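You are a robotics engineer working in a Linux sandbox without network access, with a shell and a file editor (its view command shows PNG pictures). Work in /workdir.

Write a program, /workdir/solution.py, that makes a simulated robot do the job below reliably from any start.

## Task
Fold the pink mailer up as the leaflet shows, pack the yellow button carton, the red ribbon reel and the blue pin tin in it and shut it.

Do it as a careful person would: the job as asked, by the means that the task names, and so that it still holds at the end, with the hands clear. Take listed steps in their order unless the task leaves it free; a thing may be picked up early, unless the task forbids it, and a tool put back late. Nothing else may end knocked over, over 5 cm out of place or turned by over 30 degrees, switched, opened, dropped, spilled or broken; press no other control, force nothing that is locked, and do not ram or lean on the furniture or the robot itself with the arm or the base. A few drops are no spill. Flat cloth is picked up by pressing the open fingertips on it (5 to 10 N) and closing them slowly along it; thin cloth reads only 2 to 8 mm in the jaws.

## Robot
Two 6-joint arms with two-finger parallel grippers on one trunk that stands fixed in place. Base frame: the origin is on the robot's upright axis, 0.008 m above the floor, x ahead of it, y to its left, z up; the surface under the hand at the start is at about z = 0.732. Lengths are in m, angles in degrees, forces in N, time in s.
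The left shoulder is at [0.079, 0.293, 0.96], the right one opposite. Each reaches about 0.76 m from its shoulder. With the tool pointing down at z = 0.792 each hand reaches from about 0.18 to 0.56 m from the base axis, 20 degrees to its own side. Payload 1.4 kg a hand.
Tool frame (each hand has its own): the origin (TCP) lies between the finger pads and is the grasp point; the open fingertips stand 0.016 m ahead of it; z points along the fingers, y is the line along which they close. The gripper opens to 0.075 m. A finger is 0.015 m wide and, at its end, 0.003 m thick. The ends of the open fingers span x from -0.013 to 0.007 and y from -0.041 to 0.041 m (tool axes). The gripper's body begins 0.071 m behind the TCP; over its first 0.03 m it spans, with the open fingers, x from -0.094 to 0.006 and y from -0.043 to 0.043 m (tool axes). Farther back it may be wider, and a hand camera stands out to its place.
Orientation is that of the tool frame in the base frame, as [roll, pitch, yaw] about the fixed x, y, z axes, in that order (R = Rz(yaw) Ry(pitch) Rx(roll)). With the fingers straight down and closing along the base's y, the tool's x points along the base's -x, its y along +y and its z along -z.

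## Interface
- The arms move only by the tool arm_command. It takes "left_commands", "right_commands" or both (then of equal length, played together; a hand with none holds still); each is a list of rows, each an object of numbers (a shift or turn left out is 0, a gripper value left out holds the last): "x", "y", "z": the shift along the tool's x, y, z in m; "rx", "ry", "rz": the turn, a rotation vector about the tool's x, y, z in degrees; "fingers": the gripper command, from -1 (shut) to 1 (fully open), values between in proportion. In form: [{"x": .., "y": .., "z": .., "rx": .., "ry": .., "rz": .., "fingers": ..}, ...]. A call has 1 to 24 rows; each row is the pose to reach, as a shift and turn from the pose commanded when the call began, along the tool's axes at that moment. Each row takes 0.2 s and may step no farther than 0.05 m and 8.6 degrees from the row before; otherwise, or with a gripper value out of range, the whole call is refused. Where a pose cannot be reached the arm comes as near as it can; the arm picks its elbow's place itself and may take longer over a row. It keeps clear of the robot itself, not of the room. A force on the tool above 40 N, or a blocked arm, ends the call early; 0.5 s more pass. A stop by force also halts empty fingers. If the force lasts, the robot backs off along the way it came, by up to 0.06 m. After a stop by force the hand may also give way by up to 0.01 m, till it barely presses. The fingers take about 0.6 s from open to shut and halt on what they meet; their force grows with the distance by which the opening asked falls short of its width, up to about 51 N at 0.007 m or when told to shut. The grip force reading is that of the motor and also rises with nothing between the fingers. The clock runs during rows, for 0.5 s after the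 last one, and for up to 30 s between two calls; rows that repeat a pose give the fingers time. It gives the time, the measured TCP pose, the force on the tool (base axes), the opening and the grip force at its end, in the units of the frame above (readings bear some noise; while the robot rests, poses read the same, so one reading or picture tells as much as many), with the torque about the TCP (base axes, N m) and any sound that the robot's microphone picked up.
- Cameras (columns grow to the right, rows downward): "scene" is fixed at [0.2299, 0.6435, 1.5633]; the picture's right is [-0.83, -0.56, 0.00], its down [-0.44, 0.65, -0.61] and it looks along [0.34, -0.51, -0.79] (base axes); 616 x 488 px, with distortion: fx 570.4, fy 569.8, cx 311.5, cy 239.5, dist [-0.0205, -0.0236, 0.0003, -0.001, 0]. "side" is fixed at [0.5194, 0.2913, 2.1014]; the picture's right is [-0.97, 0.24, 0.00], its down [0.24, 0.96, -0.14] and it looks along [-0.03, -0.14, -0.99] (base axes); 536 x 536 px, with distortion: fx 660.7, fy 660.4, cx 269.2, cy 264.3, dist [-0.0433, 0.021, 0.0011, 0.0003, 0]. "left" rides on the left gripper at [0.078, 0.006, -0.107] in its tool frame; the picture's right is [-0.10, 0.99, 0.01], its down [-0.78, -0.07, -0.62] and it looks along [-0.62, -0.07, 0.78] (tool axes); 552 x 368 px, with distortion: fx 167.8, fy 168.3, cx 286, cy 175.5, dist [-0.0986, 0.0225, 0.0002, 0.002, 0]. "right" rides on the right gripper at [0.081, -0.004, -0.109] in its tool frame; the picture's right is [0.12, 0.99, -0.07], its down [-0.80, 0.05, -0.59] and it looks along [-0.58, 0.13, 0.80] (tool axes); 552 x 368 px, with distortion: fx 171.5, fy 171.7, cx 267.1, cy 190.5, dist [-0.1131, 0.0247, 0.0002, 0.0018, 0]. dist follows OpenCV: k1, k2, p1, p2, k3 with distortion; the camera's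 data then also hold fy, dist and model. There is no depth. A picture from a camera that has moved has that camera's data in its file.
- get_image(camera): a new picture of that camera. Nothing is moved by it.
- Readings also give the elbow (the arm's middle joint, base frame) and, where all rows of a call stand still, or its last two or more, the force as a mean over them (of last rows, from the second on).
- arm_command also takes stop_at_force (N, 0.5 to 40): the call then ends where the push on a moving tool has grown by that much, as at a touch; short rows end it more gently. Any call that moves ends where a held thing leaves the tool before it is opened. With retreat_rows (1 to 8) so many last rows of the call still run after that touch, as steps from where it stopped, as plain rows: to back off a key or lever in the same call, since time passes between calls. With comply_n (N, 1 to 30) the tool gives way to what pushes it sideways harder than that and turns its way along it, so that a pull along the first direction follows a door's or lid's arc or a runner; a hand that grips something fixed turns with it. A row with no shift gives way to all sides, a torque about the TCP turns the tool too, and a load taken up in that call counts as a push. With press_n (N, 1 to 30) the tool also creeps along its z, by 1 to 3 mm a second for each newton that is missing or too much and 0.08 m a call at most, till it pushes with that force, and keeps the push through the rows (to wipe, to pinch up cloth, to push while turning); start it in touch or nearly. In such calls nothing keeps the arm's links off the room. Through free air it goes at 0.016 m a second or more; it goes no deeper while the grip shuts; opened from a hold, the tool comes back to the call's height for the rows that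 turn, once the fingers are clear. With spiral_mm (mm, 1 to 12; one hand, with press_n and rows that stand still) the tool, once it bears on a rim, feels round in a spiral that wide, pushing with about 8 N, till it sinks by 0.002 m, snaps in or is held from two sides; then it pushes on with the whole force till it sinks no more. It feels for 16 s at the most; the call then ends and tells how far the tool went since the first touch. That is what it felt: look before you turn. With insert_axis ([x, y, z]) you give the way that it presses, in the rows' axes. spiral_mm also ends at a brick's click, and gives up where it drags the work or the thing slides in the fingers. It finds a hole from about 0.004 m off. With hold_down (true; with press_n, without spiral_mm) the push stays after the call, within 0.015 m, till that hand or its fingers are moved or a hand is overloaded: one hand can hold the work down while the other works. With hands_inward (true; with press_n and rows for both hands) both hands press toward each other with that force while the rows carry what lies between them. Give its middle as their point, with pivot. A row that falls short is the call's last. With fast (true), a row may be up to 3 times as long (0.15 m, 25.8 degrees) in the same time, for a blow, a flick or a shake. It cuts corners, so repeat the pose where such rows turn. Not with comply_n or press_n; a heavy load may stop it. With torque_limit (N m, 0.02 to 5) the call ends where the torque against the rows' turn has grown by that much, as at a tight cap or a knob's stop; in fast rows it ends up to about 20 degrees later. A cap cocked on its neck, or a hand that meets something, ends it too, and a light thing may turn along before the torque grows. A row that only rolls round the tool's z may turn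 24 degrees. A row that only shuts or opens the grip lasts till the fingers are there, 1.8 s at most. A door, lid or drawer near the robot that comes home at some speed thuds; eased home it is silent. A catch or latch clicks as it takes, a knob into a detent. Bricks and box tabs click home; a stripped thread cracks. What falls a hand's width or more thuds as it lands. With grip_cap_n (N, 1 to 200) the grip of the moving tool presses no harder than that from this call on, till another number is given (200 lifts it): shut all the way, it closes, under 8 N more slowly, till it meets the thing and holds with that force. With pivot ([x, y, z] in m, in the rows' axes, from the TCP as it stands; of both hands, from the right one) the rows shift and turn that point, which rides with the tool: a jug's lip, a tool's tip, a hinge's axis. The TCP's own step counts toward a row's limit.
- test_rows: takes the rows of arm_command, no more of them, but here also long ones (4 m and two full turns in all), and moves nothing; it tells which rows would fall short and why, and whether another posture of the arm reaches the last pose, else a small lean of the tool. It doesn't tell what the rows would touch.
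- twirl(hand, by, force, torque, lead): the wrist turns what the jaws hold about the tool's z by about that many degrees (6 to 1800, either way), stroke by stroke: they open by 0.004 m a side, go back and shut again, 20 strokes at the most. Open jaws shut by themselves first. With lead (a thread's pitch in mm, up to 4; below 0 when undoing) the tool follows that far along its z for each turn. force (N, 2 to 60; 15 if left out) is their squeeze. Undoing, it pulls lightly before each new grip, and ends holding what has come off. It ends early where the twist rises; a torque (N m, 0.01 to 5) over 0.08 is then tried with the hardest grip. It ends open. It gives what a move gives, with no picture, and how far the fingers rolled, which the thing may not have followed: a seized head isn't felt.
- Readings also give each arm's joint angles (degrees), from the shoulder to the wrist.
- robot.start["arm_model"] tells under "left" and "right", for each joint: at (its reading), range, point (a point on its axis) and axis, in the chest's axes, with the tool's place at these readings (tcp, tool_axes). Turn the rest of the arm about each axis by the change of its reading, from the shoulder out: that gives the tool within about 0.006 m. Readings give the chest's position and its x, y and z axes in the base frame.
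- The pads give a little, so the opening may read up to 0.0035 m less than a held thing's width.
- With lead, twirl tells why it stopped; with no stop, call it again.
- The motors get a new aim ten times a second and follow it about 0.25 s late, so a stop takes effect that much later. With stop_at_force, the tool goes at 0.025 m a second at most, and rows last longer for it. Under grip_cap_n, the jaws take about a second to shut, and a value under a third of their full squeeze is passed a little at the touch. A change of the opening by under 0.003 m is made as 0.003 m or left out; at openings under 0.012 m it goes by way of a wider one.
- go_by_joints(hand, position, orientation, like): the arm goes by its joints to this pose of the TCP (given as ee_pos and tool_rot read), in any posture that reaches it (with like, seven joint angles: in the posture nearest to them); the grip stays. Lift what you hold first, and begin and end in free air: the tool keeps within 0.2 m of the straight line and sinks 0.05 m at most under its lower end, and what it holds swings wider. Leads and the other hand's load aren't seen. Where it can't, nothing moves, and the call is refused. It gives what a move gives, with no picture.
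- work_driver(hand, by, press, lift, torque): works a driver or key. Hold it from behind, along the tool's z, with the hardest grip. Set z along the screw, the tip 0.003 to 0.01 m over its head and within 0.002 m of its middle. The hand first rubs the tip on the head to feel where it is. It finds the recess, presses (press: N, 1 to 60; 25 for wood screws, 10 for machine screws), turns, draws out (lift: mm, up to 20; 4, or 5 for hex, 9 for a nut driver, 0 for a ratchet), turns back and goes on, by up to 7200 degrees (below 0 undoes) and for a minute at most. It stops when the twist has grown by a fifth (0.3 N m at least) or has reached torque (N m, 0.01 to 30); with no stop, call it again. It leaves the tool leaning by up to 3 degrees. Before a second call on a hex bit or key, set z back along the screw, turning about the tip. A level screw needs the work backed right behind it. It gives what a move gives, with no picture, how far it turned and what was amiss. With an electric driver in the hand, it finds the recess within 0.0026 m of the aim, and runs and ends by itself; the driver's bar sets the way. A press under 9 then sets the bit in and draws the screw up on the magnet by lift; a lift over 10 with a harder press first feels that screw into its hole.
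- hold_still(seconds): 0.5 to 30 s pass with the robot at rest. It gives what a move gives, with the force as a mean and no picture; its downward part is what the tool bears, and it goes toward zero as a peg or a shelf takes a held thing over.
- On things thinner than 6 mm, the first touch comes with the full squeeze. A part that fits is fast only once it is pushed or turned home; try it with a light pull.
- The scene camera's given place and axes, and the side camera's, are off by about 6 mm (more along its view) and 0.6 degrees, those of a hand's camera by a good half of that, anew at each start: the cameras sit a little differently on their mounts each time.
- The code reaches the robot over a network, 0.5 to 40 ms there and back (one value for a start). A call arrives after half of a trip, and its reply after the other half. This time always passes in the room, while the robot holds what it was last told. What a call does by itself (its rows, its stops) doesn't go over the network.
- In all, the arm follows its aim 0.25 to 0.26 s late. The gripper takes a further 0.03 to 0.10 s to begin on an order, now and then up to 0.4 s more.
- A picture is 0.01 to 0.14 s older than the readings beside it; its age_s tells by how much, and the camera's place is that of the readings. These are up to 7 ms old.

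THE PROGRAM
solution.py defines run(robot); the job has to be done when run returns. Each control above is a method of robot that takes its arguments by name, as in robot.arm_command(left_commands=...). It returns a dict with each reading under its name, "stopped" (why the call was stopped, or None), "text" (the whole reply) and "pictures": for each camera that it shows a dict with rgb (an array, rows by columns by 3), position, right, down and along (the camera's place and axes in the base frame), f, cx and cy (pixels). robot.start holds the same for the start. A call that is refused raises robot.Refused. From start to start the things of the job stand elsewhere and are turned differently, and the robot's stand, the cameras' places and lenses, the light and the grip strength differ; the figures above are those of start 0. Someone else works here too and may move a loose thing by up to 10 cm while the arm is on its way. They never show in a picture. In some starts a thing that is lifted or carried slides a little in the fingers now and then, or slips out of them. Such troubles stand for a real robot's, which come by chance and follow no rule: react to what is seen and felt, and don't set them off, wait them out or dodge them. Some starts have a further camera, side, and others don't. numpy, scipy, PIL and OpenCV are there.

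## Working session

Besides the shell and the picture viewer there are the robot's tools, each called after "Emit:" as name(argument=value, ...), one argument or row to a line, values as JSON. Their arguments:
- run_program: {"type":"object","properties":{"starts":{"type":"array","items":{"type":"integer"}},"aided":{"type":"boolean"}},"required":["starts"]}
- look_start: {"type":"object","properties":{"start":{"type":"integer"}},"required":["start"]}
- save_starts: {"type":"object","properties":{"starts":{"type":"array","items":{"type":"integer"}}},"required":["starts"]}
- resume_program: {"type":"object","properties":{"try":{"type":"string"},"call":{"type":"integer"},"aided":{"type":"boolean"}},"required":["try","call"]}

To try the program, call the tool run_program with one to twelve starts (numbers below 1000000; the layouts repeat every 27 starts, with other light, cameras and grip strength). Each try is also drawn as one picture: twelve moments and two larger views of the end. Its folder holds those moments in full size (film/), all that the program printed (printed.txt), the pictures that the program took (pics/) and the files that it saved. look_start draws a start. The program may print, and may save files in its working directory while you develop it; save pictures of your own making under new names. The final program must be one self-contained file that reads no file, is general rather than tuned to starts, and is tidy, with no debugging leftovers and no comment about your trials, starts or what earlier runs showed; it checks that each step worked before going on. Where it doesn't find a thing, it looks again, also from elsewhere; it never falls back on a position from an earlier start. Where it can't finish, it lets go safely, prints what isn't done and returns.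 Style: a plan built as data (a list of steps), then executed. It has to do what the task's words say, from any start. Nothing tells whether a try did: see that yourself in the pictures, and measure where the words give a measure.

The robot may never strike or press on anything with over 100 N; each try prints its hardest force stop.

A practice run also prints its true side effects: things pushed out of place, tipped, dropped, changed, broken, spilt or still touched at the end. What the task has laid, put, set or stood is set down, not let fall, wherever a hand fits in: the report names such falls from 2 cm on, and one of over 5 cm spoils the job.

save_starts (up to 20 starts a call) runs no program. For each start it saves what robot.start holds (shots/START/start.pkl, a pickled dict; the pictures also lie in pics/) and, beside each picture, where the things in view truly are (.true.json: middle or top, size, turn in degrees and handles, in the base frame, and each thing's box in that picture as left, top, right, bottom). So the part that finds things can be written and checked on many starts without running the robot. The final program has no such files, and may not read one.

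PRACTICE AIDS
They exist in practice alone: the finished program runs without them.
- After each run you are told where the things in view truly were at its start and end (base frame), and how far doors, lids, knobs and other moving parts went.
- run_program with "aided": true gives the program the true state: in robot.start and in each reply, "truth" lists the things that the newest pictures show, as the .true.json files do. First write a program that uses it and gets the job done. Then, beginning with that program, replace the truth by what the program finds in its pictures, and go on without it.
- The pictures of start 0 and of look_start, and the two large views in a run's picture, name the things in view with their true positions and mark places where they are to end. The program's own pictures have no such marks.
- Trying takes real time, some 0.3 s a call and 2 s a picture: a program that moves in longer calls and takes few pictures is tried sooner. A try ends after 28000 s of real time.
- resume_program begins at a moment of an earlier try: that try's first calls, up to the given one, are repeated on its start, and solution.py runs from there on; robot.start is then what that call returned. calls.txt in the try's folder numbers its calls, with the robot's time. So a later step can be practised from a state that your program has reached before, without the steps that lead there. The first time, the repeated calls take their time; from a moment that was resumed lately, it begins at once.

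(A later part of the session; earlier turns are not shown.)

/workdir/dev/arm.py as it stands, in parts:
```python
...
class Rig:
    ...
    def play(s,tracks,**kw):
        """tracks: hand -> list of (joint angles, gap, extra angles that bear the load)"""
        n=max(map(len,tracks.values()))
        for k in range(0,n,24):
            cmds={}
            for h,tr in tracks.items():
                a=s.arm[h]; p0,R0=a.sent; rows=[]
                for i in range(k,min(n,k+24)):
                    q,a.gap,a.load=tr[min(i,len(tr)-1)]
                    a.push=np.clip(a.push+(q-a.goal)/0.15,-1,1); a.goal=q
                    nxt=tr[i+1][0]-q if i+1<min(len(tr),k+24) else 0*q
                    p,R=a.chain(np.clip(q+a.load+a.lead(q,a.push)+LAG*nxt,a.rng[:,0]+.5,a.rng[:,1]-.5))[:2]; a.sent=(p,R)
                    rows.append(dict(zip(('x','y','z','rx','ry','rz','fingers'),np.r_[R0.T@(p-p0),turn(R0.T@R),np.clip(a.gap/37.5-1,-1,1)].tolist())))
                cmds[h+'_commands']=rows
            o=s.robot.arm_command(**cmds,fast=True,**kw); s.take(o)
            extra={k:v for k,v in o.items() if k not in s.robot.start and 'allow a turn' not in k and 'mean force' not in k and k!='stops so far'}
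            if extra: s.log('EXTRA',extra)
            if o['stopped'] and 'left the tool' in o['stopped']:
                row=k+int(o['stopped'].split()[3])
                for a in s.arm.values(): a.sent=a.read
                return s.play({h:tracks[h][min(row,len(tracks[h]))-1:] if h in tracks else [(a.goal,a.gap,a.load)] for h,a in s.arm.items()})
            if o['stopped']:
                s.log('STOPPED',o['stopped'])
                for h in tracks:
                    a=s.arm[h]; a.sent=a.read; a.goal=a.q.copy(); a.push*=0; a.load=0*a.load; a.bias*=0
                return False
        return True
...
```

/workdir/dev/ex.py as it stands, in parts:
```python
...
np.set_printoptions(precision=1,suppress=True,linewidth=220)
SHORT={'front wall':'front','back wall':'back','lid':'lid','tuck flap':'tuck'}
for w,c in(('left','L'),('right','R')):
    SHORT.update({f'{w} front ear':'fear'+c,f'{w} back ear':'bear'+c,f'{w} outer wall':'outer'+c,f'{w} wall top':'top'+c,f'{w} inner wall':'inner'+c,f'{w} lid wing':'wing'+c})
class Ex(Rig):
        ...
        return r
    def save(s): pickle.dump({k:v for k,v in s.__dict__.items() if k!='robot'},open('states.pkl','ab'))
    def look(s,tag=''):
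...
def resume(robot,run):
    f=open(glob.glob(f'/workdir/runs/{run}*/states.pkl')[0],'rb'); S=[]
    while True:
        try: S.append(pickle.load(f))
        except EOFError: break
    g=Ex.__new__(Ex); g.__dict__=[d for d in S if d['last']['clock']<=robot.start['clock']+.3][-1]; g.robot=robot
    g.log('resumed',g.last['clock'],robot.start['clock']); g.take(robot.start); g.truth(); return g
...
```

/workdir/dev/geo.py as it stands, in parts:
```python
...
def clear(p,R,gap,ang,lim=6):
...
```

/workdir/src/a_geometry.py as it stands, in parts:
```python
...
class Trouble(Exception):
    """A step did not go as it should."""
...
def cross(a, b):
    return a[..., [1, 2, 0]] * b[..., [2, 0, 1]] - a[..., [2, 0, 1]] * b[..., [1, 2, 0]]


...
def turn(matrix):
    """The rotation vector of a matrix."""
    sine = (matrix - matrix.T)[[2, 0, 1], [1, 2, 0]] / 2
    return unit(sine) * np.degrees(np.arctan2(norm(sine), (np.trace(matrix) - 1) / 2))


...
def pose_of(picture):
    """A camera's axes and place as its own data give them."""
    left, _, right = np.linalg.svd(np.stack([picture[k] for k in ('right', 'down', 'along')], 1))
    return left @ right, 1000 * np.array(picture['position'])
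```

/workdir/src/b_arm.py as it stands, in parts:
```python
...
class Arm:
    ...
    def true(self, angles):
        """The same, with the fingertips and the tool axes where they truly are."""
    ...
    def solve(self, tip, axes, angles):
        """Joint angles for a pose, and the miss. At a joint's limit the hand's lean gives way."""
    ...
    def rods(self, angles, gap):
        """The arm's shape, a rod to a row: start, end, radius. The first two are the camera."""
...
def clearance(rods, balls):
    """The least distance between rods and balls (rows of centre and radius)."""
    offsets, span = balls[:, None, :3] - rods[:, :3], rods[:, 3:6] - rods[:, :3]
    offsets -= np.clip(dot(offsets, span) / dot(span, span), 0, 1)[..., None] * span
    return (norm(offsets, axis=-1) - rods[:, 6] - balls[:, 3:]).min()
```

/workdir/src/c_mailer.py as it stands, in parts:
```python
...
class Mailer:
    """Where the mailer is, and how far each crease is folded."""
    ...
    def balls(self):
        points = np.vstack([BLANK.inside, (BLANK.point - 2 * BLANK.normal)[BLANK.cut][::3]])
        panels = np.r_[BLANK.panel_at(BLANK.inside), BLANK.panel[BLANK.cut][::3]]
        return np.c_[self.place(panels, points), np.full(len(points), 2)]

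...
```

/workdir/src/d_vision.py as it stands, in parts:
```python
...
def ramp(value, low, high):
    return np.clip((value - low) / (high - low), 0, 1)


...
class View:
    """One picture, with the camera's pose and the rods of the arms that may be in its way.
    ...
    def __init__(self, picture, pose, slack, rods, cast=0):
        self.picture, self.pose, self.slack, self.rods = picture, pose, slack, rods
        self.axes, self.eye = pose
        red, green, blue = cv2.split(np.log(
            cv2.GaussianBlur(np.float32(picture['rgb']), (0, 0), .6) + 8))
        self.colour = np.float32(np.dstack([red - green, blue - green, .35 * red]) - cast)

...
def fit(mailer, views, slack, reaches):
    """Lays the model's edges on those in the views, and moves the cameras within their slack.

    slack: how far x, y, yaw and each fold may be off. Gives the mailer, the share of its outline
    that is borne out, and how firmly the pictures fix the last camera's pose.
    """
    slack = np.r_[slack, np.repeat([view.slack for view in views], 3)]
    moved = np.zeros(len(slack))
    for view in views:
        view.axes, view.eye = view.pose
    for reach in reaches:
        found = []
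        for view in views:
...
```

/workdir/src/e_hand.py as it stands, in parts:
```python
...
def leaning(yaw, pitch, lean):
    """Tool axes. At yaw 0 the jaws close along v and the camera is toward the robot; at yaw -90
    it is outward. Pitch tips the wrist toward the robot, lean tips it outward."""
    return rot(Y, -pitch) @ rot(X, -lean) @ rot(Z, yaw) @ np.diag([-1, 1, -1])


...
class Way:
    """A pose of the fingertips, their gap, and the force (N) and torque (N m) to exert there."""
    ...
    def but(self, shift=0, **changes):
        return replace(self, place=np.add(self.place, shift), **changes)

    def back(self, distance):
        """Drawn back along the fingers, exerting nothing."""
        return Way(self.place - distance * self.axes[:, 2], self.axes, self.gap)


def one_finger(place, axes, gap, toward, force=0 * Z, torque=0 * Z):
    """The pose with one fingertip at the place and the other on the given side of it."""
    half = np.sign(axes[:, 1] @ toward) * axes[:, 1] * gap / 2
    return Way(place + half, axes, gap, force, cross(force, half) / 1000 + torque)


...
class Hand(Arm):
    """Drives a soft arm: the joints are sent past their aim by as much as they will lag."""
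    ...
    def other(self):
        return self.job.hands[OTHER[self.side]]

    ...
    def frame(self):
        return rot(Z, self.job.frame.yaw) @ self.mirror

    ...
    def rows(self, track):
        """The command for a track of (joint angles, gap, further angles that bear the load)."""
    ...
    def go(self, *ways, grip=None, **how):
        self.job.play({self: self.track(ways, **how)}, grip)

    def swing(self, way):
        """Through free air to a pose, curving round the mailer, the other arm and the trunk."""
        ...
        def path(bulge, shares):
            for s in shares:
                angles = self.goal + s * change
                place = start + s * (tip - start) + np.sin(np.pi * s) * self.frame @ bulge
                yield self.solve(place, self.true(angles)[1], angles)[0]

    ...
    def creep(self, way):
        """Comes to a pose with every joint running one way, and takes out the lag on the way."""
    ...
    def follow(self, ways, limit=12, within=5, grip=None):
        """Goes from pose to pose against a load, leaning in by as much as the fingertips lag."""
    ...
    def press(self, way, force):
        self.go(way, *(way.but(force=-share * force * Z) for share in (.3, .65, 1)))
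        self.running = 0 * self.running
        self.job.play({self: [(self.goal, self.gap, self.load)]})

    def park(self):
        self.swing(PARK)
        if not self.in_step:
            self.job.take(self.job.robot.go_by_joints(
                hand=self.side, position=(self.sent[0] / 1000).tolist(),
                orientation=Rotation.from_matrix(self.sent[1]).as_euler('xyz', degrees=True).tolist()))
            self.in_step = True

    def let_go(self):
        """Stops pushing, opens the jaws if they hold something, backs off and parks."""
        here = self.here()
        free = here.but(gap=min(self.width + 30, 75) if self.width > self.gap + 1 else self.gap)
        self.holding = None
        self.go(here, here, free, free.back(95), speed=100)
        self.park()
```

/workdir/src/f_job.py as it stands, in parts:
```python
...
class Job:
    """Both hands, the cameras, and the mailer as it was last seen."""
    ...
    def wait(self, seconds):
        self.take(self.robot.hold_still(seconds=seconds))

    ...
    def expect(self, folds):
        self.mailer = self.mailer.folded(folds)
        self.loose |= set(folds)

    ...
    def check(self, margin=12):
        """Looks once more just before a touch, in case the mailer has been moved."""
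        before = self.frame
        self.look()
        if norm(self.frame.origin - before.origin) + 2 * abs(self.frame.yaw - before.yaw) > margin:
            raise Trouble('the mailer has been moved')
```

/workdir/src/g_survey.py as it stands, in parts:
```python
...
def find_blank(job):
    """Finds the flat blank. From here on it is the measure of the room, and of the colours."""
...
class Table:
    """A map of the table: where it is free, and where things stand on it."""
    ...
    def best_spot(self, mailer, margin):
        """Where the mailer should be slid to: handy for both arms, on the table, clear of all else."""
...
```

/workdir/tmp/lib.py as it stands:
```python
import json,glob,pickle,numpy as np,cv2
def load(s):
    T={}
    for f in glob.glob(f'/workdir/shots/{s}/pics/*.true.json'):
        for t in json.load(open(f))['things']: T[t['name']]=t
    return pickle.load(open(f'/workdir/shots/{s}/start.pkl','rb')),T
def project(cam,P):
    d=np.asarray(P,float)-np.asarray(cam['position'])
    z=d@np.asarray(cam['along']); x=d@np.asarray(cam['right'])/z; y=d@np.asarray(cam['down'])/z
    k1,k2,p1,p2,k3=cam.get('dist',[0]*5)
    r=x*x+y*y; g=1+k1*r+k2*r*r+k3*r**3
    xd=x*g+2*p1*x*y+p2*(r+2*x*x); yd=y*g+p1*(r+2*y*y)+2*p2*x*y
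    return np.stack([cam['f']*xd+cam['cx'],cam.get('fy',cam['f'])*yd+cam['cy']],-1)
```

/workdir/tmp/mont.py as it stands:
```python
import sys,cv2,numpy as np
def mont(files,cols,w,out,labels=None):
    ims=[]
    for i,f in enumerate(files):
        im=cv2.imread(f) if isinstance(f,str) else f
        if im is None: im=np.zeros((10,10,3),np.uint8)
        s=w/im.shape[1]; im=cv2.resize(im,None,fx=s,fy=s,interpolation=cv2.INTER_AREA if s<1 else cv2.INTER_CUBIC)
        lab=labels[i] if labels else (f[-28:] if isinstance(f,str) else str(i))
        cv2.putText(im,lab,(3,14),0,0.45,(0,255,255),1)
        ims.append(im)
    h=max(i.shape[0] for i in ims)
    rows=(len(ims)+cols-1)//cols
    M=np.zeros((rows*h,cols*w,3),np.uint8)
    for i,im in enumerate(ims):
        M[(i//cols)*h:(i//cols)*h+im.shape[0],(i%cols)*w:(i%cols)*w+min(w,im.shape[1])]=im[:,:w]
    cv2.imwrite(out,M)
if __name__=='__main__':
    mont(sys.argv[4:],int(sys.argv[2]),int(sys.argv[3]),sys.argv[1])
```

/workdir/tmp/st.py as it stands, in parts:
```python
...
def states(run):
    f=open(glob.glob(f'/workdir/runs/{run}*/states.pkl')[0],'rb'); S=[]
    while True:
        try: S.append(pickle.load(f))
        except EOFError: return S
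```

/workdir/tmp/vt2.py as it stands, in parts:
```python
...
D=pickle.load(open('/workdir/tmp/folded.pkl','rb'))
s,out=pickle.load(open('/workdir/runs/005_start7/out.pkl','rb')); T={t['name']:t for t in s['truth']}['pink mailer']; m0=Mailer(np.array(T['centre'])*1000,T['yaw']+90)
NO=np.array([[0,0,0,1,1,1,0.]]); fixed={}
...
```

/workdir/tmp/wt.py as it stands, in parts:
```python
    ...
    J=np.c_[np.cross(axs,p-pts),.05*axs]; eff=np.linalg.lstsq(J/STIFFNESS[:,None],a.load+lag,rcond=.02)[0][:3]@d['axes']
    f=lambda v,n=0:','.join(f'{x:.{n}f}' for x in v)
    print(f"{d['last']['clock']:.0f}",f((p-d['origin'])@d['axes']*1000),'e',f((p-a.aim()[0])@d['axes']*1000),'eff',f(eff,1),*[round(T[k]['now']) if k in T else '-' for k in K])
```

```bash
cd /workdir && cat > src/h_walls.py <<'E'
from g_survey import *


# ---------------------------------------------------------------- holding the mailer

ON_BASE = Way((30, 15, 1), leaning(0, 0, 35))
ON_FLAP = Way((0, 128, 1), leaning(0, 10, 38))
LOW_CLAMP = Way((-59, 40, 6), leaning(-90, 0, 28))
HIGH_CLAMP = Way((-59, 35, 24), leaning(-90, 0, 44))


def hold(hand, way):
    """Holds the mailer down with the fingertips, or by its front wall; with None, lets go of it."""
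    if hand.holding is way:
        return
    if hand.holding:
        hand.let_go()
        hand.job.look()
    if way in (ON_BASE, ON_FLAP):
        hand.swing(way.back(70))
        hand.job.check()
        hand.go(way.back(15), speed=120)
        hand.press(way, 20)
    elif way:
        around = way.but((-6, 0, 0), gap=50)
        hand.swing(around.back(95))
        hand.job.check()
        hand.go(around, speed=80)
        hand.go(way.but(gap=12), way, grip=25)
        if not 1 < hand.width < 8:
            raise Trouble('the front wall is not between the fingers')
        hand.press(way, 12)
        hand.job.expect({'front': 90})
    if way:
        hand.holding = way
        hand.job.look()


# ---------------------------------------------------------------- front wall, back wall and ears

SETTING_TIME = 5    # a crease takes its set while it is held overfolded


def prise(hand, wall):
    """Lifts a flat wall: one finger stands inside its crease, the other hooks its far edge up."""
    if wall == 'front':
        crease, out, axes, width, top, wide = np.array([-59, 50, 0]), -X, leaning(-90, 0, 8), 62.3, 40, 75
    else:
        crease, out, axes, width, top, wide = np.array([59, 100, 0]), X, leaning(-90, 0, -5), 61, 50, 70
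    hinge, pinch = cross(out, Z), width - 8

    def at(height, tilt, gap=wide, push=0, twist=0):
        return one_finger(crease - 6 * out + height * Z, rot(hinge, tilt) @ axes, gap, out, -push * Z, twist * hinge)

    hand.swing(at(45, -2))
    hand.job.check()
    hand.go(at(20, -2))
    hand.creep(at(0, -2))
    hand.running = 0 * hand.running
    hand.go(*(at(0, -2, wide, 24 * share, -.3 * share) for share in (.2, .55, 1)), keep=True)
    hand.go(at(0, -2, width + 4, 24, -.3).but(gap=pinch), keep=True, grip=17)
    hand.go(*(at(1 + tilt / 25, tilt, width + 4 - tilt / 15, 24 - tilt / 8, .3).but(gap=pinch)
              for tilt in np.arange(9.5, top, 9.5)), keep=True, speed=200, spin=50)
    if hand.width > width - 6:
        hand.job.wait(2)
    hand.go(at(2, .55 * top, width, 10).but(gap=pinch), at(2, .55 * top, wide, 3), at(25, .55 * top), at(60, 0),
            speed=60)
    hand.job.expect({wall: 0})
    hand.job.look({wall: range(0, 40, 2)})


def fold_front(hand):
    """Gets a finger under the front wall's lifted edge and sweeps the wall well past upright."""
    def at(u, w, gap=50, force=0 * Z):
        return one_finger(np.array([u, 25, w]), leaning(-90, 20, 30), gap, X, force)

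    def on_wall(radius, angle, inward=0, push=0, deep=0):
        u, _, w = -59 * X + rot(Y, angle) @ (-radius, 0, -1) + deep * np.array([.34, 0, -.94])
        return at(u, w, 40, rot(Y, angle) @ (inward, 0, push))

    hand.swing(at(-130, 50))
    hand.go(at(-130, 20), at(-128, 4))
    hand.follow([on_wall(62, angle, 2, 2.5, 13) for angle in range(22, 71, 12)]
                + [on_wall(48, angle, 0, 4) for angle in range(85, 131, 15)])
    hand.follow([on_wall(48, 142, 0, 5)], within=2.5)
    hand.job.wait(SETTING_TIME)
    hand.go(*(on_wall(48, angle) for angle in (130, 110, 90)), at(-75, 46), at(-80, 90), speed=70)
    hand.park()
    hand.job.expect({'front': 82})
    hand.job.look({'front': range(0, 110, 5)})


def behind_lid(angle, radius, v=58, push=0, above=0):
    """A fingertip behind the back wall or the lid, while these stand at the given angle."""
    place = 59 * X + rot(Y, -angle) @ (radius, v, above + interp(angle, (20, 90), (-25, -3)))
    return Way(place, leaning(0, interp(angle, (20, 100), (25, 0)), 42), 0, push * rot(Y, -angle) @ Z)


def fold_back(hand):
    """Raises the back wall by the lid, and overfolds it from near its crease."""
    now = max(hand.job.mailer.folds['back'], 12)
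    hand.swing(behind_lid(now, 196, 110, above=70))
    hand.go(behind_lid(now, 196, 100, above=15), behind_lid(now, 196, 85), behind_lid(now, 196),
            *(behind_lid(angle, 206 - angle / 3, push=1.2) for angle in range(30, 91, 10) if angle > now),
            speed=80)
    hand.go(behind_lid(102, 165, 58, 1.5), behind_lid(115, 120, 58, 2), behind_lid(122, 80, 50, 3), speed=60)
    hand.follow([behind_lid(128, 52, 30, 4), behind_lid(141, 50, 30, 5)], within=2.5)
    hand.job.wait(SETTING_TIME)
    hand.go(behind_lid(128, 55, 30), behind_lid(118, 90, 50), behind_lid(108, 150), behind_lid(95, 175),
            behind_lid(76, 175), behind_lid(70, 190, 190), speed=80)
    hand.park()
    hand.job.expect({'back': 81, 'lid': 0})
    hand.job.look({'back': range(10, 100, 2)})


def fold_ear(hand, wall):
    """Sweeps an ear inward round its upright crease."""
    rear = 1 if wall == 'back' else -1

    def at(angle, push=0):
        swung = rot(Z, rear * angle)
        place = (61 * rear, 90, interp(angle, (0, 90), (14, 18))) + swung @ (3.5 * rear, 42, 0)
        pitch = interp(angle, (0, 70, 150), (-8, 4, 22) if wall == 'back' else (12, 4, -6))
        return Way(place, leaning(interp(angle, (0, 120), (55, 70)), pitch, 30), 0, -push * rear * swung @ X)

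    beside = at(0).but(20 * rear * X)
    hand.swing(Way((0, 175, 60), leaning(55, 10, 30)))
    hand.go(beside.but((-30 * rear, 36, 25)), beside.but((0, 30, 5)), beside, speed=90)
    hand.follow([at(angle, 1.1) for angle in range(0, 101, 20)], limit=9)
    hand.follow([at(angle, 1) for angle in (120, 138, 150)], limit=9, within=3)
    hand.job.wait(SETTING_TIME)
    hand.go(*(at(angle) for angle in (135, 115, 95, 80)), at(80).but((-5, 60, 40)), speed=70)
    hand.park()
    hand.job.expect({f'{hand.side} {wall} ear': 88})
    hand.job.look({wall: range(60, 93, 3)}, {f'{hand.side} {wall} ear': range(0, 111, 6)})


# ---------------------------------------------------------------- the side walls

def straighten_back(hand):
    """The ears have pushed the back wall outward; a push on the lid sets it upright again."""
    now = hand.job.mailer.folds['back'] - 5
    hand.swing(behind_lid(now, 195, 170))
    hand.go(behind_lid(now, 195), behind_lid(85, 195, push=.5), behind_lid(98, 195, push=.5),
            behind_lid(98, 195, push=.5), behind_lid(74, 195), behind_lid(74, 195, 170), speed=90)
    hand.park()
    hand.job.look({'back': range(60, 97, 2)})


def under_flap(outer, bend, push=0):
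    """A finger behind the inner wall, with the outer wall raised and the inner one bent so far."""
    def toward(angle):
        return rot(X, angle) @ Y

    inner = outer + bend
    ridge = (-12, 93.3, 0) + 63.1 * toward(outer) + 6.6 * toward(outer + bend / 2)
    axes = leaning(0, 24, interp(inner, (60, 130, 200, 250), (40, 25, 15, 0)))
    at_edge = ridge + 60 * toward(inner) + 22 * axes[:, 2] * (0, 1, 1) - 9 * toward(140)
    on_face = ridge + 40 * toward(inner) - interp(inner, (150, 220), (4.5, 1.5)) * toward(inner + 90)
    place = np.maximum(at_edge + ramp(inner, 50, 80) * (on_face - at_edge), (-99, 0, 3))
    gap = interp(inner, (110, 170), (0, 72)) if inner < 190 else 95 - place[1] + interp(inner, (190, 230), (14, 0))
    return one_finger(place, axes, gap, Y, push * toward(inner + 90))


def roll_side(hand):
    """Raises a side wall, rolls its inner half over the ears and pinches the two halves together."""
    job, (outer, top, inner) = hand.job, (f'{hand.side} {part}' for part in ('outer', 'top', 'inner'))
    tilt, low = rot(X, -8), under_flap(10, 8)
    hand.swing(low.but((0, 30, 50)))
    hand.other.go(Way(100 * Y + tilt @ (LOW_CLAMP.place - 100 * Y), tilt @ LOW_CLAMP.axes), speed=30, spin=10)
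    hand.go(low.but((0, 28, 8)), low)
    hand.other.go(LOW_CLAMP, speed=30, spin=10)
    hand.other.press(LOW_CLAMP, 12)
    stages = [(16, 16), (24, 24), (35, 30), (50, 34), (65, 36), (80, 40), (90, 48), (90, 65), (90, 80),
              (90, 95), (90, 110), (90, 125), (90, 140), (90, 152)]
    hand.follow([under_flap(*stage, 1.5) for stage in stages], grip=45)

    def pinch(lean=0, twist=0, push=0, gap=0):
        return Way((-9, 89.4 - .27 * lean, 32), leaning(0, 24, lean), gap, -push * Z, twist * X)

    hand.go(pinch(), pinch(), pinch(), grip=35)
    for lean, twist in (0, .6), (-2, 1), (-4, 1.2), (-7, 1.4), (-10, 1.5):
        hand.go(pinch(lean, twist, 12))
    hand.go(pinch(-5, .7, 8), pinch(0, 0, 4), pinch())
    hand.go(pinch(gap=30), pinch(gap=30).but(60 * Z), speed=80)
    hand.park()
    job.expect({outer: 90, top: 90, inner: 90})
    job.look({outer: (0, 25, 50, 90), top: (0, 45, 90), inner: (0, 30, 60, 90)})


def lock_side(hand):
    """Presses on a side wall's ridge till its tabs click into the base."""
    ridge = Way((-12, 87, 67), leaning(0, 22, 0), 3)
    hand.swing(ridge.but(18 * Z))
    hand.creep(ridge)
    for push in (10, 16, 22):
        hand.go(ridge.but(-2 * Z, force=-push * Z), keep=True)
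    hand.go(ridge.but(force=-15 * Z), ridge, ridge.but(40 * Z))
    hand.park()
    hand.job.look()
E
cat > src/z_plan.py <<'E'
from h_walls import *


# ---------------------------------------------------------------- the plan

@dataclass
class Step:
    """what: in words. hold: how the other hand holds the mailer. goal: fold -> its least angle."""
    what: str
    action: callable
    side: str = None
    details: tuple = ()
    hold: Way = None
    goal: dict = field(default_factory=dict)
    tries: int = 4


def side_steps(side):
    folded = {f'{side} outer': 80, f'{side} inner': 70}
    return [Step(f'roll the {side} wall over', roll_side, side, hold=LOW_CLAMP, goal=folded),
            Step(f'lock the {side} wall', lock_side, side, hold=LOW_CLAMP, goal=folded)]


PLAN = [
    Step('find the mailer', calibrate),
    Step('slide the blank within reach', slide_blank, tries=5),
    Step('lift the back wall off the table', prise, 'left', ('back',), goal={'back': 10}, tries=14),
    Step('lift the front wall off the table', prise, 'left', ('front',), goal={'front': 10}, tries=14),
    Step('fold the front wall up', fold_front, 'right', hold=ON_BASE, goal={'front': 70}),
    Step('fold the back wall up', fold_back, 'left', hold=ON_FLAP, goal={'back': 70}),
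    *(Step(f'fold the {side} {wall} ear in', fold_ear, side, (wall,), ON_FLAP, {f'{side} {wall} ear': 72})
      for side in HANDS for wall in ('back', 'front')),
    Step('set the back wall upright', straighten_back, 'left', hold=LOW_CLAMP, goal={'back': 78}),
    *side_steps('left'),
    *side_steps('right'),
]


def attempt(job, step):
    if step.side:
        hand = job.hands[step.side]
        hold(hand, None)
        hold(hand.other, step.hold)
    step.action(hand if step.side else job, *step.details)
    for name, least in step.goal.items():
        if job.mailer.folds[name] < least:
            return f'the {name} crease stands at {job.mailer.folds[name]:.0f} degrees'


def clear_hands(job):
    for hand in sorted(job.hands.values(), key=lambda hand: hand.holding is not None):
        hand.let_go()


def carry_out(job, step):
    """Tries a step till it is seen to have worked. Gives what was amiss last, or None."""
    for _ in range(step.tries):
        try:
            amiss = attempt(job, step)
        except Trouble as trouble:
            amiss = str(trouble)
            clear_hands(job)
        if not amiss:
            return None
        print(f'{step.what}: {amiss}')
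    return amiss


def run(robot):
    job = Job(robot)
    for number, step in enumerate(PLAN):
        if carry_out(job, step):
            clear_hands(job)
            print('Not done:', '; '.join(left.what for left in PLAN[number:]))
            return
    print('The mailer is folded, packed and shut.')
E
cat > src/hooks.py <<'E'
"""development only: logging against the truth, saving, resuming"""
import pickle,glob,time,traceback,sys,copy
import z_plan as Zp
from z_plan import *
import f_job, e_hand
np.set_printoptions(precision=1,suppress=True,linewidth=220)
NAME={'front wall':'front','back wall':'back','tuck flap':'tuck'}
for w in HANDS: NAME.update({f'{w} outer wall':f'{w} outer',f'{w} wall top':f'{w} top',f'{w} inner wall':f'{w} inner',f'{w} lid wing':f'{w} wing'})
def short(k): p=k.split(); return k if len(p)==1 else p[0][0].upper()+(p[1][0]+p[2] if len(p)==3 else p[1])
f0=lambda v,n=0:','.join(f'{x:.{n}f}' for x in v)
class Spy:
    def __init__(s,robot):
        s.r=robot; s.start=robot.start; s.Refused=getattr(robot,'Refused',KeyError); s.n=0; s.T={}; s.ang={}; s.told={}; s.off=None; s.note(robot.start)
    def note(s,o):
        s.last=o
        for t in o.get('truth',[]):
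            n=t['name'].replace('pink mailer ',''); s.T[n]=t
            if 'now' in t: s.ang[NAME.get(n,n)]=t['now']
    def __getattr__(s,k):
        if k.startswith('__'): raise AttributeError(k)
        def f(**kw):
            o=getattr(s.r,k)(**kw); s.n+=1; s.note(o)
            for p in o.get('pictures',{}).values(): p['n']=f"{s.n:03d}_{kw.get('camera')}"
            extra={k:v for k,v in o.items() if k not in s.start and 'allow a turn' not in k and 'mean force' not in k and k not in('stops so far','truth')}
            if extra: log('EXTRA',extra)
            return o
        return f
SPY=None; JOB=None; OVERRIDE=False; SAVE=True
def log(*a): print(f"#{SPY.n} {SPY.last['clock']:.0f}s",*a,file=open('log.txt','a'))
def true_mailer():
    t=SPY.T['pink mailer']; m=Mailer(np.array(t['centre'])*1000,t['yaw']+90).folded(SPY.ang)
    if SPY.off: m=replace(m,origin=to_own(m.origin),yaw=m.yaw+SPY.off[1].yaw-SPY.off[0].yaw)
    return m
def to_own(p): a,b=SPY.off; return b.origin+rot(Z,b.yaw-a.yaw)@(p-a.origin)
def changes():
    new={k:v for k,v in SPY.ang.items() if abs(v-SPY.told.get(k,0))>2.5}; SPY.told.update(new); return ' '.join(f'{short(k)}={v:.0f}' for k,v in sorted(new.items()))
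_look,_play,_fit,_attempt=Job.look,Job.play,f_job.fit,Zp.attempt
Q=[0]
def fit_(*a): r=_fit(*a); Q[0]=r[1]; return r
f_job.fit=fit_
def slim(v): return dict(picture={k:x for k,x in v.picture.items() if k!='rgb'},pose=v.pose,slack=v.slack,rods=v.rods,cast=v.cast)
def look(job,*scans,**kw):
    before=job.mailer; views=_look(job,*scans,**kw); m=job.mailer; t=None
    if SPY.T:
        if not SPY.off: SPY.off=(true_mailer(),before)
        t=true_mailer(); bad={k:t.folds[k] for k in m.folds if abs(m.folds[k]-t.folds[k])>6}; d=np.r_[(m.origin-t.origin)[:2],m.yaw-t.yaw]
        if bad or abs(d).max()>1.9 or Q[0]<.65: log(f'  look q{Q[0]:.2f}',f0(d,1),*[f'{short(k)} {m.folds[k]:.0f}/{v:.0f}' for k,v in bad.items()])
        if OVERRIDE and bad: job.mailer=job.frame=m.folded(bad)
    if SAVE: pickle.dump(dict(n=SPY.n,views=[slim(v) for v in views],before=before,after=m,true=t,scans=scans,loose=set(job.loose),T=SPY.T,off=SPY.off),open('looks.pkl','ab'))
    return views
def play(job,tracks,grip=None):
    try: _play(job,tracks,grip)
    finally:
        out=[]
        for h in tracks:
            tip,_,pv,sp=h.true(h.angles); give=np.hstack([cross(sp,tip-pv),50*sp])/1000/STIFFNESS[:,None]; eff=np.linalg.lstsq(give,h.load+h.goal-h.angles,rcond=.02)[0][:3]@h.frame
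            out.append(f"{h.side[0]} {f0((tip-job.frame.origin)@h.frame)} e{f0((tip-h.true(h.goal)[0])@h.frame)} f{f0(eff)} g{h.width:.0f}")
        fr=[f for f in traceback.extract_stack() if '/src/' in f.filename and f.filename.split('/')[-1][0] in 'ghij' and 'hooks' not in f.filename]
        c=''
        if SPY.off: t=true_mailer(); c='c'+f0(np.r_[(t.origin-job.frame.origin)@rot(Z,job.frame.yaw),t.yaw-job.frame.yaw])
        print(f"#{SPY.n}",f'{fr[-1].name}:{fr[-1].lineno}' if fr else '-',*out,c,changes(),file=open('moves.txt','a'))
def attempt(job,step):
    a0=dict(SPY.ang); r='?'
    try: r=_attempt(job,step); return r
    except Exception as e: r=repr(e)[:150]+str([f'{f.name}:{f.lineno}' for f in traceback.extract_tb(e.__traceback__) if 'hooks' not in f.filename][1:4]); raise
    finally:
        m=job.mailer
        log(f'[{PLAN.index(step) if step in PLAN else ""}]',step.action.__name__,step.side or '',*[d for d in step.details if isinstance(d,str)],'FAIL '+r if r else 'ok',f0(np.r_[m.origin[:2],m.yaw]) if m else '',*[f'{short(k)}={v:.0f}' for k,v in SPY.ang.items() if abs(v-a0.get(k,0))>2.5])
Job.look,Job.play,Zp.attempt=look,play,attempt
def save(job,i):
    r,job.robot=job.robot,None; pickle.dump(dict(job=job,i=i,clock=SPY.last['clock'],spy={k:getattr(SPY,k) for k in('n','T','ang','told','off')},holding={s:[k for k,v in vars(Zp).items() if v is h.holding][0] if h.holding else None for s,h in job.hands.items()}),open('states.pkl','ab')); job.robot=r
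def pickles(f):
    f=open(f,'rb')
    while True:
        try: yield pickle.load(f)
        except EOFError: return
def begin(robot,run=None):
    global SPY,JOB
    SPY=Spy(robot)
    if robot.start['clock']<1: JOB=Job(SPY); return JOB,0
    q=np.array(robot.start['left_joint angles'])[JOINTS]
    d=min((d for f in glob.glob(f'/workdir/runs/{run}*/states.pkl') for d in pickles(f)),key=lambda d:abs(d['clock']-robot.start['clock'])+10*abs(d['job'].hands['left'].readings-q).sum())
    JOB=d['job']; JOB.robot=SPY; SPY.__dict__.update(d['spy']); SPY.note(robot.start); log('resumed',d['i'],d['clock'],f0(JOB.hands['left'].readings-q,1))
    for s,k in d['holding'].items(): JOB.hands[s].holding=k and vars(Zp)[k]
    return JOB,d['i']
def main(robot,run=None,until=99,override=False,tries=None,plan=None):
    global OVERRIDE; OVERRIDE=override
    job,i=begin(robot,run); t=time.time()
    try:
        for i,step in list(enumerate(PLAN))[i:until] if plan is None else enumerate(plan,i):
            if tries: step.tries=min(step.tries,tries if step.tries<6 else 8)
            if Zp.carry_out(job,step): log('GAVE UP'); break
            save(job,i+1)
    except Exception: log('CRASH',traceback.format_exc()[-700:])
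    log('end real %.0f cpu %.0f'%(time.time()-t,time.process_time())); return job
E
sed -i 's/self.picture, self.pose, self.slack, self.rods = picture, pose, slack, rods/self.picture, self.pose, self.slack, self.rods, self.cast = picture, pose, slack, rods, cast/' src/d_vision.py
cat > tmp/fb.py <<'E'
import sys,time; sys.path[:0]=['/workdir/src','/workdir/tmp']
from lib import load
from z_plan import *
import g_survey
np.set_printoptions(precision=2,suppress=True,linewidth=200)
_f=g_survey.fit; L=[]
def fit(*a): r=_f(*a); L[:]=[r[1],a[1]]; return r
g_survey.fit=fit
tiles=[]
for s in range(27):
    st,T=load(s)
    if s%2: del st['pictures']['side']
    class R:
        start=st
        def get_image(camera): return st
    j=Job(R); t=time.time(); find_blank(j); m=T['pink mailer']; t1=time.time(); tb=Table(j.mailer,L[1]); sp=tb.best_spot(j.mailer,12)
    print(s,(j.mailer.origin-np.array(m['centre'])*1000).round(),round(j.mailer.yaw-m['yaw']-90,1),'q%.2f'%L[0],sp.origin[:2],sp.yaw,'%.1f %.1f'%(t1-t,time.time()-t1))
    im=np.uint8(np.dstack([tb.top*80,tb.free*200,tb.taken*200])); p=((sp.balls()[:,:2]-tb.CORNER)/6+.5).astype(int); im[p[:,0],p[:,1]]=255; tiles.append(im[::-1,::-1])
tiles+=[tiles[0]*0]*3
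cv2.imwrite('/workdir/tmp/a.png',np.vstack([np.hstack(tiles[i:i+6]) for i in range(0,30,6)]))
E
python3 tmp/fb.py
```

```text
0 [4. 1. 6.] 0.1 q0.86 [400. 200.] 0 1.8 0.6
1 [-1.  7.  3.] 0.4 q0.93 [370. 180.] 10 1.3 0.5
2 [-6.  8.  3.] 0.1 q0.90 [410. 220.] 0 1.7 0.6
3 [-0.  3.  4.] 0.1 q0.89 [370. 150.] 0 1.3 0.5
4 [-5.  3. -2.] -0.5 q0.82 [430. 140.] -10 1.8 0.7
5 [-4. -1.  4.] -0.8 q0.93 [370. 140.] -5 1.4 0.6
6 [-7.  2.  8.] 0.3 q0.92 [460. 130.] 15 1.8 0.6
7 [-0.  2. -1.] 0.1 q0.92 [370.  70.] -5 1.4 0.6
8 [-0.  2.  5.] -0.5 q0.95 [350. 220.] 0 1.9 0.7
9 [-2.  9.  2.] -0.2 q0.73 [380. 150.] 5 1.4 0.6
10 [-1.  5. -9.] -0.1 q0.93 [380. 150.] -5 1.9 0.6
11 [-0.  3.  7.] 0.1 q0.92 [360. 160.] 5 1.4 0.5
12 [-3.  3. -2.] -0.2 q0.88 [390.  20.] 0 1.8 0.7
13 [-0.  4.  8.] -0.6 q0.89 [390. 230.] 0 1.3 0.6
14 [-2.  5.  1.] -0.1 q0.95 [350. 190.] 0 1.8 0.7
15 [-4.  9.  8.] 0.1 q0.91 [350. 200.] 0 1.3 0.6
16 [-1. -1. -8.] -1.1 q0.92 [380. 120.] 0 1.8 0.7
17 [ -5.  -6. -11.] 1.4 q0.87 [380.  60.] 0 1.4 0.6
18 [ -7. -13.   3.] -0.4 q0.93 [420. 170.] -10 1.8 0.7
19 [-8. -7. -6.] 0.6 q0.80 [380. 210.] -10 1.3 0.6
20 [-6. -2. -4.] 0.5 q0.95 [380. 160.] 0 1.9 0.7
21 [-8. -5.  0.] -0.3 q0.81 [440. 150.] -5 1.4 0.6
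22 [ 1. -1.  8.] 0.2 q0.95 [360.  90.] 5 1.8 0.7
23 [-6.  8. -6.] 0.1 q0.71 [470. 270.] 5 1.4 0.6
24 [ 1. -5.  1.] -0.1 q0.90 [440. 140.] 5 1.9 0.7
25 [-3.  1. -8.] -0.8 q0.89 [400. 130.] -10 1.5 0.6
26 [-6. -9. -3.] 0.3 q0.93 [420.  40.] 0 1.9 0.7
```

View /workdir/tmp/a.png

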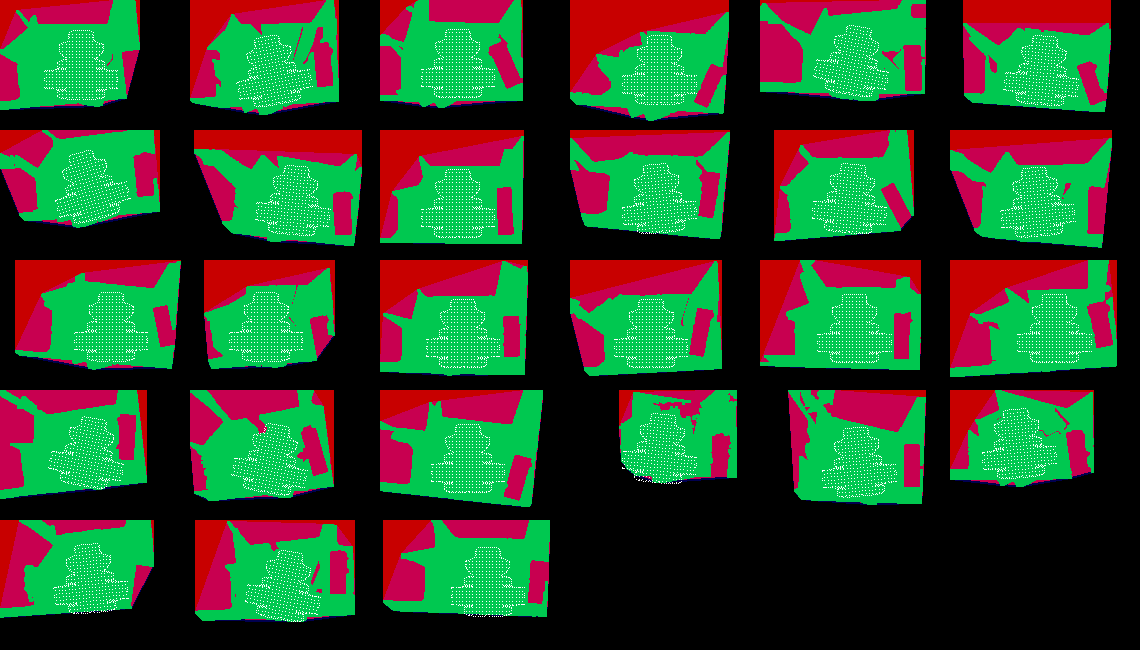

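```bash
cd /workdir && cat > tmp/dry.py <<'E'
import sys,time,pickle; sys.path[:0]=['/workdir/src','/workdir/tmp']
from lib import load
from z_plan import *
st,T=load(7)
W={}
def note(k,v,lim):
    if v<lim: W[k]=min(W.get(k,999),round(v))
def balls(h):
    r=h.rods(h.goal,h.gap); return np.vstack([np.c_[r[:,:3]*s+r[:,3:6]*(1-s),r[:,6]] for s in np.linspace(0,1,6)])
_reach=Hand.reach
def reach(s,tip,axes,q):
    q,m=s.solve(tip,axes,q); p,R,_,_=s.true(q); lim=''.join(str(j+1) for j in range(6) if abs(q[j]-s.limits[:,j]).min()<6.1)
    note(f'{s.side[0]}J{lim}',-norm(turn(R@axes.T)),-3); return q
Hand.reach=reach
class Dry(Job):
    def play(s,tracks,grip=None):
        for h,tr in tracks.items():
            B=balls(h.other)
            for q,g,l in tr[::-3]:
                r=h.rods(q,g); note(h.side[0]+'T',clearance(r,TRUNK),3); note('arms',clearance(r,B),8); note(h.side[0]+'Z',(np.minimum(r[:6,2],r[:6,5])-r[:6,6]).min()-740,5)
            h.rows(tr); h.readings=h.goal; h.width=max(h.gap,2.4)
    def look(s,*a,**k): s.frame=s.mailer; return []
    def wait(s,t): pass
class R: start=st
def dry(x,y,yaw,steps,folds={}):
    j=Dry(R); j.mailer=j.frame=Mailer(np.array([x,y,740.]),yaw).folded(folds); out=[]
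    for h in j.hands.values(): h.errors['tilt']*=0; h.park()
    for i in steps:
        W.clear(); s=PLAN[i]
        try: attempt(j,s)
        except Trouble as e: W[str(e)]=0
        if s.action is prise: j.expect({s.details[0]:17})
        if W: out.append(f'{i}:'+','.join(f'{k}{v:+}' for k,v in W.items()))
    return ' '.join(out)
if __name__=='__main__':
    from multiprocessing import Pool
    a,b=map(int,sys.argv[1:3]); P=eval(sys.argv[3]); F={} if a<12 else {k:90 for k in BLANK.names[1:] if k not in('lid','tuck','left wing','right wing')}
    print({i:PLAN[i].action.__name__ for i in range(a,b)})
    def f(p): return dry(*p,range(a,b),F)
    P=list(P)
    for p,r in zip(P,Pool(2).map(f,P)): print(p,r)
E
time OMP_NUM_THREADS=1 python3 tmp/dry.py 2 15 "product((350,390,430),(60,150,220),(-10,5,20))"
```

```text
{2: 'prise', 3: 'prise', 4: 'fold_front', 5: 'fold_back', 6: 'fold_ear', 7: 'fold_ear', 8: 'fold_ear', 9: 'fold_ear', 10: 'straighten_back', 11: 'roll_side', 12: 'lock_side', 13: 'roll_side', 14: 'lock_side'}
(350, 60, -10) 4:rT-33 5:rT-23 7:lT-4 8:rT-11 9:rT-24,rJ6-8 11:arms+1 13:rT-26,arms-14 14:rT-16
(350, 60, 5) 4:rT-28 7:lT-22 8:lT-4 9:rT-14 10:lT+1 11:lT-24,arms-16 12:lT-10 13:rT-3,arms-12 14:rT+2
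(350, 60, 20) 3:lT-14 4:lT+3,rT-20 7:lJ3-11,lT-17 8:lT-12 10:lT-14 11:lT-34,arms-10 12:lT-18 13:arms+7
(350, 150, -10) 4:rT-35 5:rT-23,lJ34-36,lJ4-10 7:lT-2 8:rT-12,rJ6-9 9:rJ6-17,rT-21 10:lJ4-8 13:rT-30,arms+3 14:rT-13
(350, 150, 5) 3:lT+3 4:rT-30 7:lT-23 8:lT-3 9:rT-16 10:lT+1 11:lT-22,arms+0 12:lT-12 13:rT-4,arms-6 14:rT+1
(350, 150, 20) 3:lT-10 4:rT-24 7:lT-37 8:lT-13,rJ-5,rJ34-7,rJ3-5 10:lT-14 11:lT-29,arms-10 12:lT-18 13:arms+1
(350, 220, -10) 4:rT-33,arms-5 5:rT-21,lJ34-4,lJ-4,lJ3-4,lJ4-16 7:lT-4 8:rT-12,rJ6-15 9:rJ6-23,rT-25 10:lJ4-15 13:lJ6-3,rT-29 14:rT-14
(350, 220, 5) 4:rT-26 5:lJ4-6 7:lT-21 9:rT-16,rJ6-6 10:lJ4-5 11:lT-19 12:lT-11 13:rT-3 14:rT+1
(350, 220, 20) 3:lT-12 4:rT-22 7:lT-27 8:lT-7,rJ34-30,rJ-8,rJ3-18,rT-5,rZ-25 10:lT-15 11:lT-32,arms+4 12:lT-20 13:arms+7
(390, 60, -10) 4:rT-1 5:lJ-7,lJ3-8,lJ4-8 9:rT-10,rJ6-4 10:lJ4-7 11:arms+4 13:rT-8,arms-6
(390, 60, 5) 4:rT+2 7:lT-1 11:arms-8 13:arms-4
(390, 60, 20) 7:lT-21 8:lT-19,rJ4-6,rJ-9,rJ34-55,rJ3-8,rZ-62,rT-19,rJ345-56 10:lT-12 11:lT-33,arms-2
(390, 150, -10) 4:rT+0 5:lJ-8,lJ3-8,lJ34-5,lJ4-14 6:lJ4-3 8:rJ6-6 9:rT-10,rJ6-14 10:lJ4-13 13:rT-10,arms+7
(390, 150, 5) 4:rT+1 7:lT-2 11:arms+5 13:arms+1
(390, 150, 20) 7:lT-22 8:lT-21,rJ34-42,rJ-14,rJ3-20 10:lT-10 11:lT-29,arms-2 13:arms+8
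(390, 220, -10) 4:rT+0,arms+4 5:lJ-12,lJ3-12,lJ34-8,lJ4-20 6:lJ4-8 8:rJ6-12 9:rJ6-20,rT-12 10:lJ4-19 13:rT-9,rJ4-6
(390, 220, 5) 4:rT+1 5:lJ4-9 7:lT-1 8:rJ3-23,rJ34-48 10:lJ4-8 13:rJ3-7,rJ34-5
(390, 220, 20) 7:lT-20 8:lT-13,rJ34-10,rJ3-16,rJ-19,rT-6,rZ-30 10:lT-6 11:lT-26
(430, 60, -10) 3:lJ4-6 5:lJ-17,lJ3-16,lJ34-14,lJ4-15,lT+1,lZ-13 6:lJ4-7 10:lJ4-13,lJ34-15,lJ-7 13:arms+2
(430, 60, 5) 5:lJ3-8,lJ-3 11:arms-1 13:arms+4
(430, 60, 20) 8:rJ34-8,rJ-16,rJ3-15,rZ+5 11:lT-15,arms+5
(430, 150, -10) 5:lJ-16,lJ3-16,lJ34-18,lJ4-19 6:lJ4-10 8:rJ6-3 9:rJ6-11 10:lJ4-18
(430, 150, 5) 5:lJ-5,lJ3-12,lJ4-6 8:rJ3-4 10:lJ4-5 13:arms+8
(430, 150, 20) 8:rJ-22,rJ3-21 11:lT-12,arms+5
(430, 220, -10) 4:arms+8 5:lJ-25,lJ3-15,lJ34-23,lJ4-22 6:lJ4-15 8:rJ6-9 9:rJ6-17 10:lJ4-24 13:rJ-4,rJ3-7 14:rJ34-4
(430, 220, 5) 5:lJ-9,lJ3-11,lJ4-13,lT+2,lZ-4 6:lJ4-3 8:rJ-8,rJ3-8 10:lJ4-12 13:rJ3-9,arms+0
(430, 220, 20) 8:rJ-27,rJ3-22,rT-6,rZ-34 9:rJ3-5,rJ34-7 11:lT+0 13:rJ3-4 14:rJ3-8
real	0m25.854s
user	0m46.462s
sys	0m0.101s
```

```bash
cd /workdir && python3 - <<'E'
import sys; sys.path[:0]=['/workdir/tmp','/workdir/src']
from lib import load
from z_plan import *
import pickle
ims=[]
s,out=pickle.load(open('/workdir/runs/005_start7/out.pkl','rb'))
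pics=[out[1]['fixed']['scene']]
c=sorted(range(27),key=lambda s:-load(s)[0]['pictures']['scene']['position'][0])[:2]
pics+=[load(k)[0]['pictures']['scene'] for k in c]
for p in pics:
    v=View(p,pose_of(p),None,None); im=p['rgb'][...,::-1].copy()
    for (x,z),col in (((196,893),(0,0,255)),((196,862),(255,0,0))):
        for q in v.project(np.array([(x,y,z) for y in range(-400,401,25)],float)): cv2.circle(im,(int(q[0]),int(q[1])),1,col,-1)
    ims.append(im); print(p['position'])
from mont import mont
mont(ims,3,480,'tmp/a.png')
E
grep -l "robot's body" runs/*/log.txt | tr '\n' ' '; head -12 runs/070_start7/log.txt | cut -c1-150; grep -n drag runs/06[0-9]*/solution.py runs/070*/solution.py | head -3
```

```text
[0.2664 0.6281 1.4579]
[0.5297 0.7971 1.4427]
[ 0.4178 -0.7724  1.4378]
runs/010_start7/log.txt runs/020_start7/log.txt runs/062_start7/log.txt resumed 71.0 71.0
 @71.0 c 1,-0,0 6,0 front=18 | l -95,51,49 e-4,1,-1 F2,-1,-0 g75
70 [3. 1. 0.] @88.1 c 0,0,0 6,0 front=70 | r -57,-28,53 e0,-3,0 F-6,-3,-1 g40
130 [ 0. -3.  2.] @95.7 c 0,0,0 6,0 front=131 | r -9,-18,46 e1,7,2 F-5,-0,2 g40
142 [ 5. -3. -5.] @98.7 c 0,0,0 6,0 fearL=-8 fearR=-8 front=139 | r -4,-19,41 e-1,6,4 F-6,2,7 g40
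rel @106.7 c 0,0,0 6,0 fearL=-1 fearR=-1 front=82 | r -54,-22,101 e3,3,2 F-0,-0,-2 g50
141 [-0. -7. -8.] @136.7 c 1,-1,0 6,0 back=144 bearL=-17 bearR=-17 lid=2 | l 17,31,35 e-5,1,1 F-2,9,13 g0
rel @147.6 c -0,-1,0 6,0 back=81 bearL=-5 bearR=-5 | l 134,192,175 e2,2,-0 F-4,-1,-0 g0
ear40 [-1.  0. -1.] @157.5 c -1,0,1 7,1 bearL=41 | l 38,124,16 e2,-0,0 F3,1,-2 g0
100 [ 1. -0. -1.] @160.3 c -1,0,0 7,0 back=79 bearL=104 | l 18,85,19 e-1,-1,1 F2,1,-2 g0
150 [ 1.  0. -1.] @162.9 c -1,0,0 7,0 back=72 bearL=148 | l 38,55,18 e1,-1,0 F-0,1,2 g0
rel @171.4 c -1,0,0 7,0 bearL=86 | l 17,161,59 e2,0,2 F1,-1,-2 g0
runs/069_start7/solution.py:5:    drag(g,.38,.06); park(g,'right')
```

View /workdir/tmp/a.png

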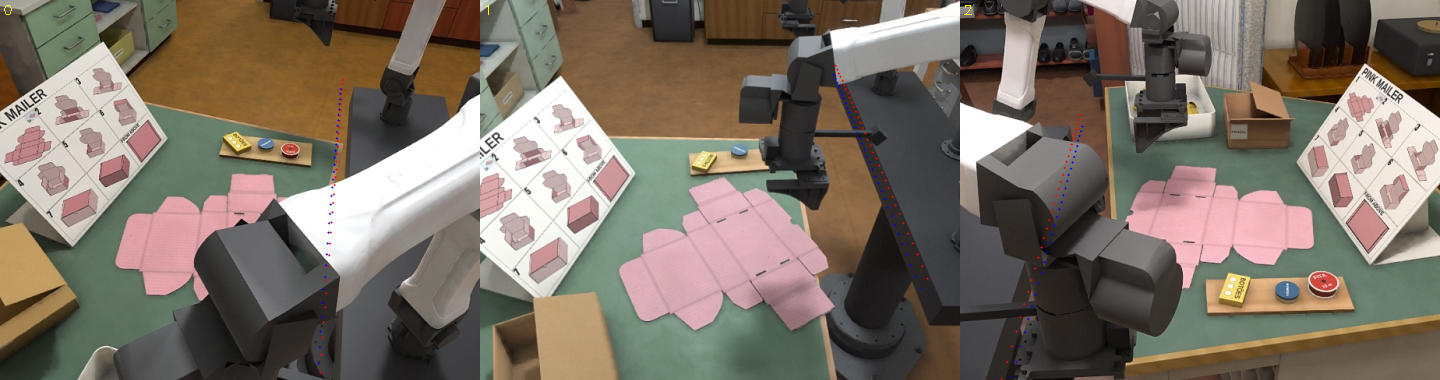

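```bash
cd /workdir && python3 - <<'E'
import sys; sys.path[:0]=['/workdir/tmp','/workdir/src']
from lib import load
from z_plan import *
st,T=load(7); k=sorted(range(27),key=lambda s:-load(s)[0]['pictures']['scene']['position'][0])[0]
def ray(c,px,w):
    A,e=pose_of(c); K=np.array([[c['f'],0,c['cx']],[0,c['fy'],c['cy']],[0,0,1]]); p=cv2.undistortPoints(np.array([[px]],float)*c['rgb'].shape[1]/w,K,np.array(c['dist']))[0,0]
    d=A@[*p,1]; print([(e+d*(z-e[2])/d[2]).round().tolist() for z in(800,850,893)])
for px in((528,181),(140,155)): ray(st['pictures']['side'],px,560)
for px in((351,88),(343,378),(336,378)): ray(st['pictures']['scene'],px,480)
for px in((455,291),(433,328)): ray(load(k)[0]['pictures']['scene'],px,480)
print(st['pictures']['side']['position'])
E
```

```text
[[146.0, 460.0, 800.0], [168.0, 437.0, 850.0], [187.0, 418.0, 893.0]]
[[165.0, -275.0, 800.0], [186.0, -258.0, 850.0], [204.0, -243.0, 893.0]]
[[159.0, -523.0, 800.0], [167.0, -435.0, 850.0], [174.0, -360.0, 893.0]]
[[149.0, 362.0, 800.0], [158.0, 382.0, 850.0], [166.0, 399.0, 893.0]]
[[160.0, 364.0, 800.0], [168.0, 384.0, 850.0], [175.0, 402.0, 893.0]]
[[135.0, 361.0, 800.0], [166.0, 395.0, 850.0], [192.0, 424.0, 893.0]]
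[[202.0, 438.0, 800.0], [228.0, 466.0, 850.0], [250.0, 490.0, 893.0]]
[0.5505 0.043  1.7218]
```

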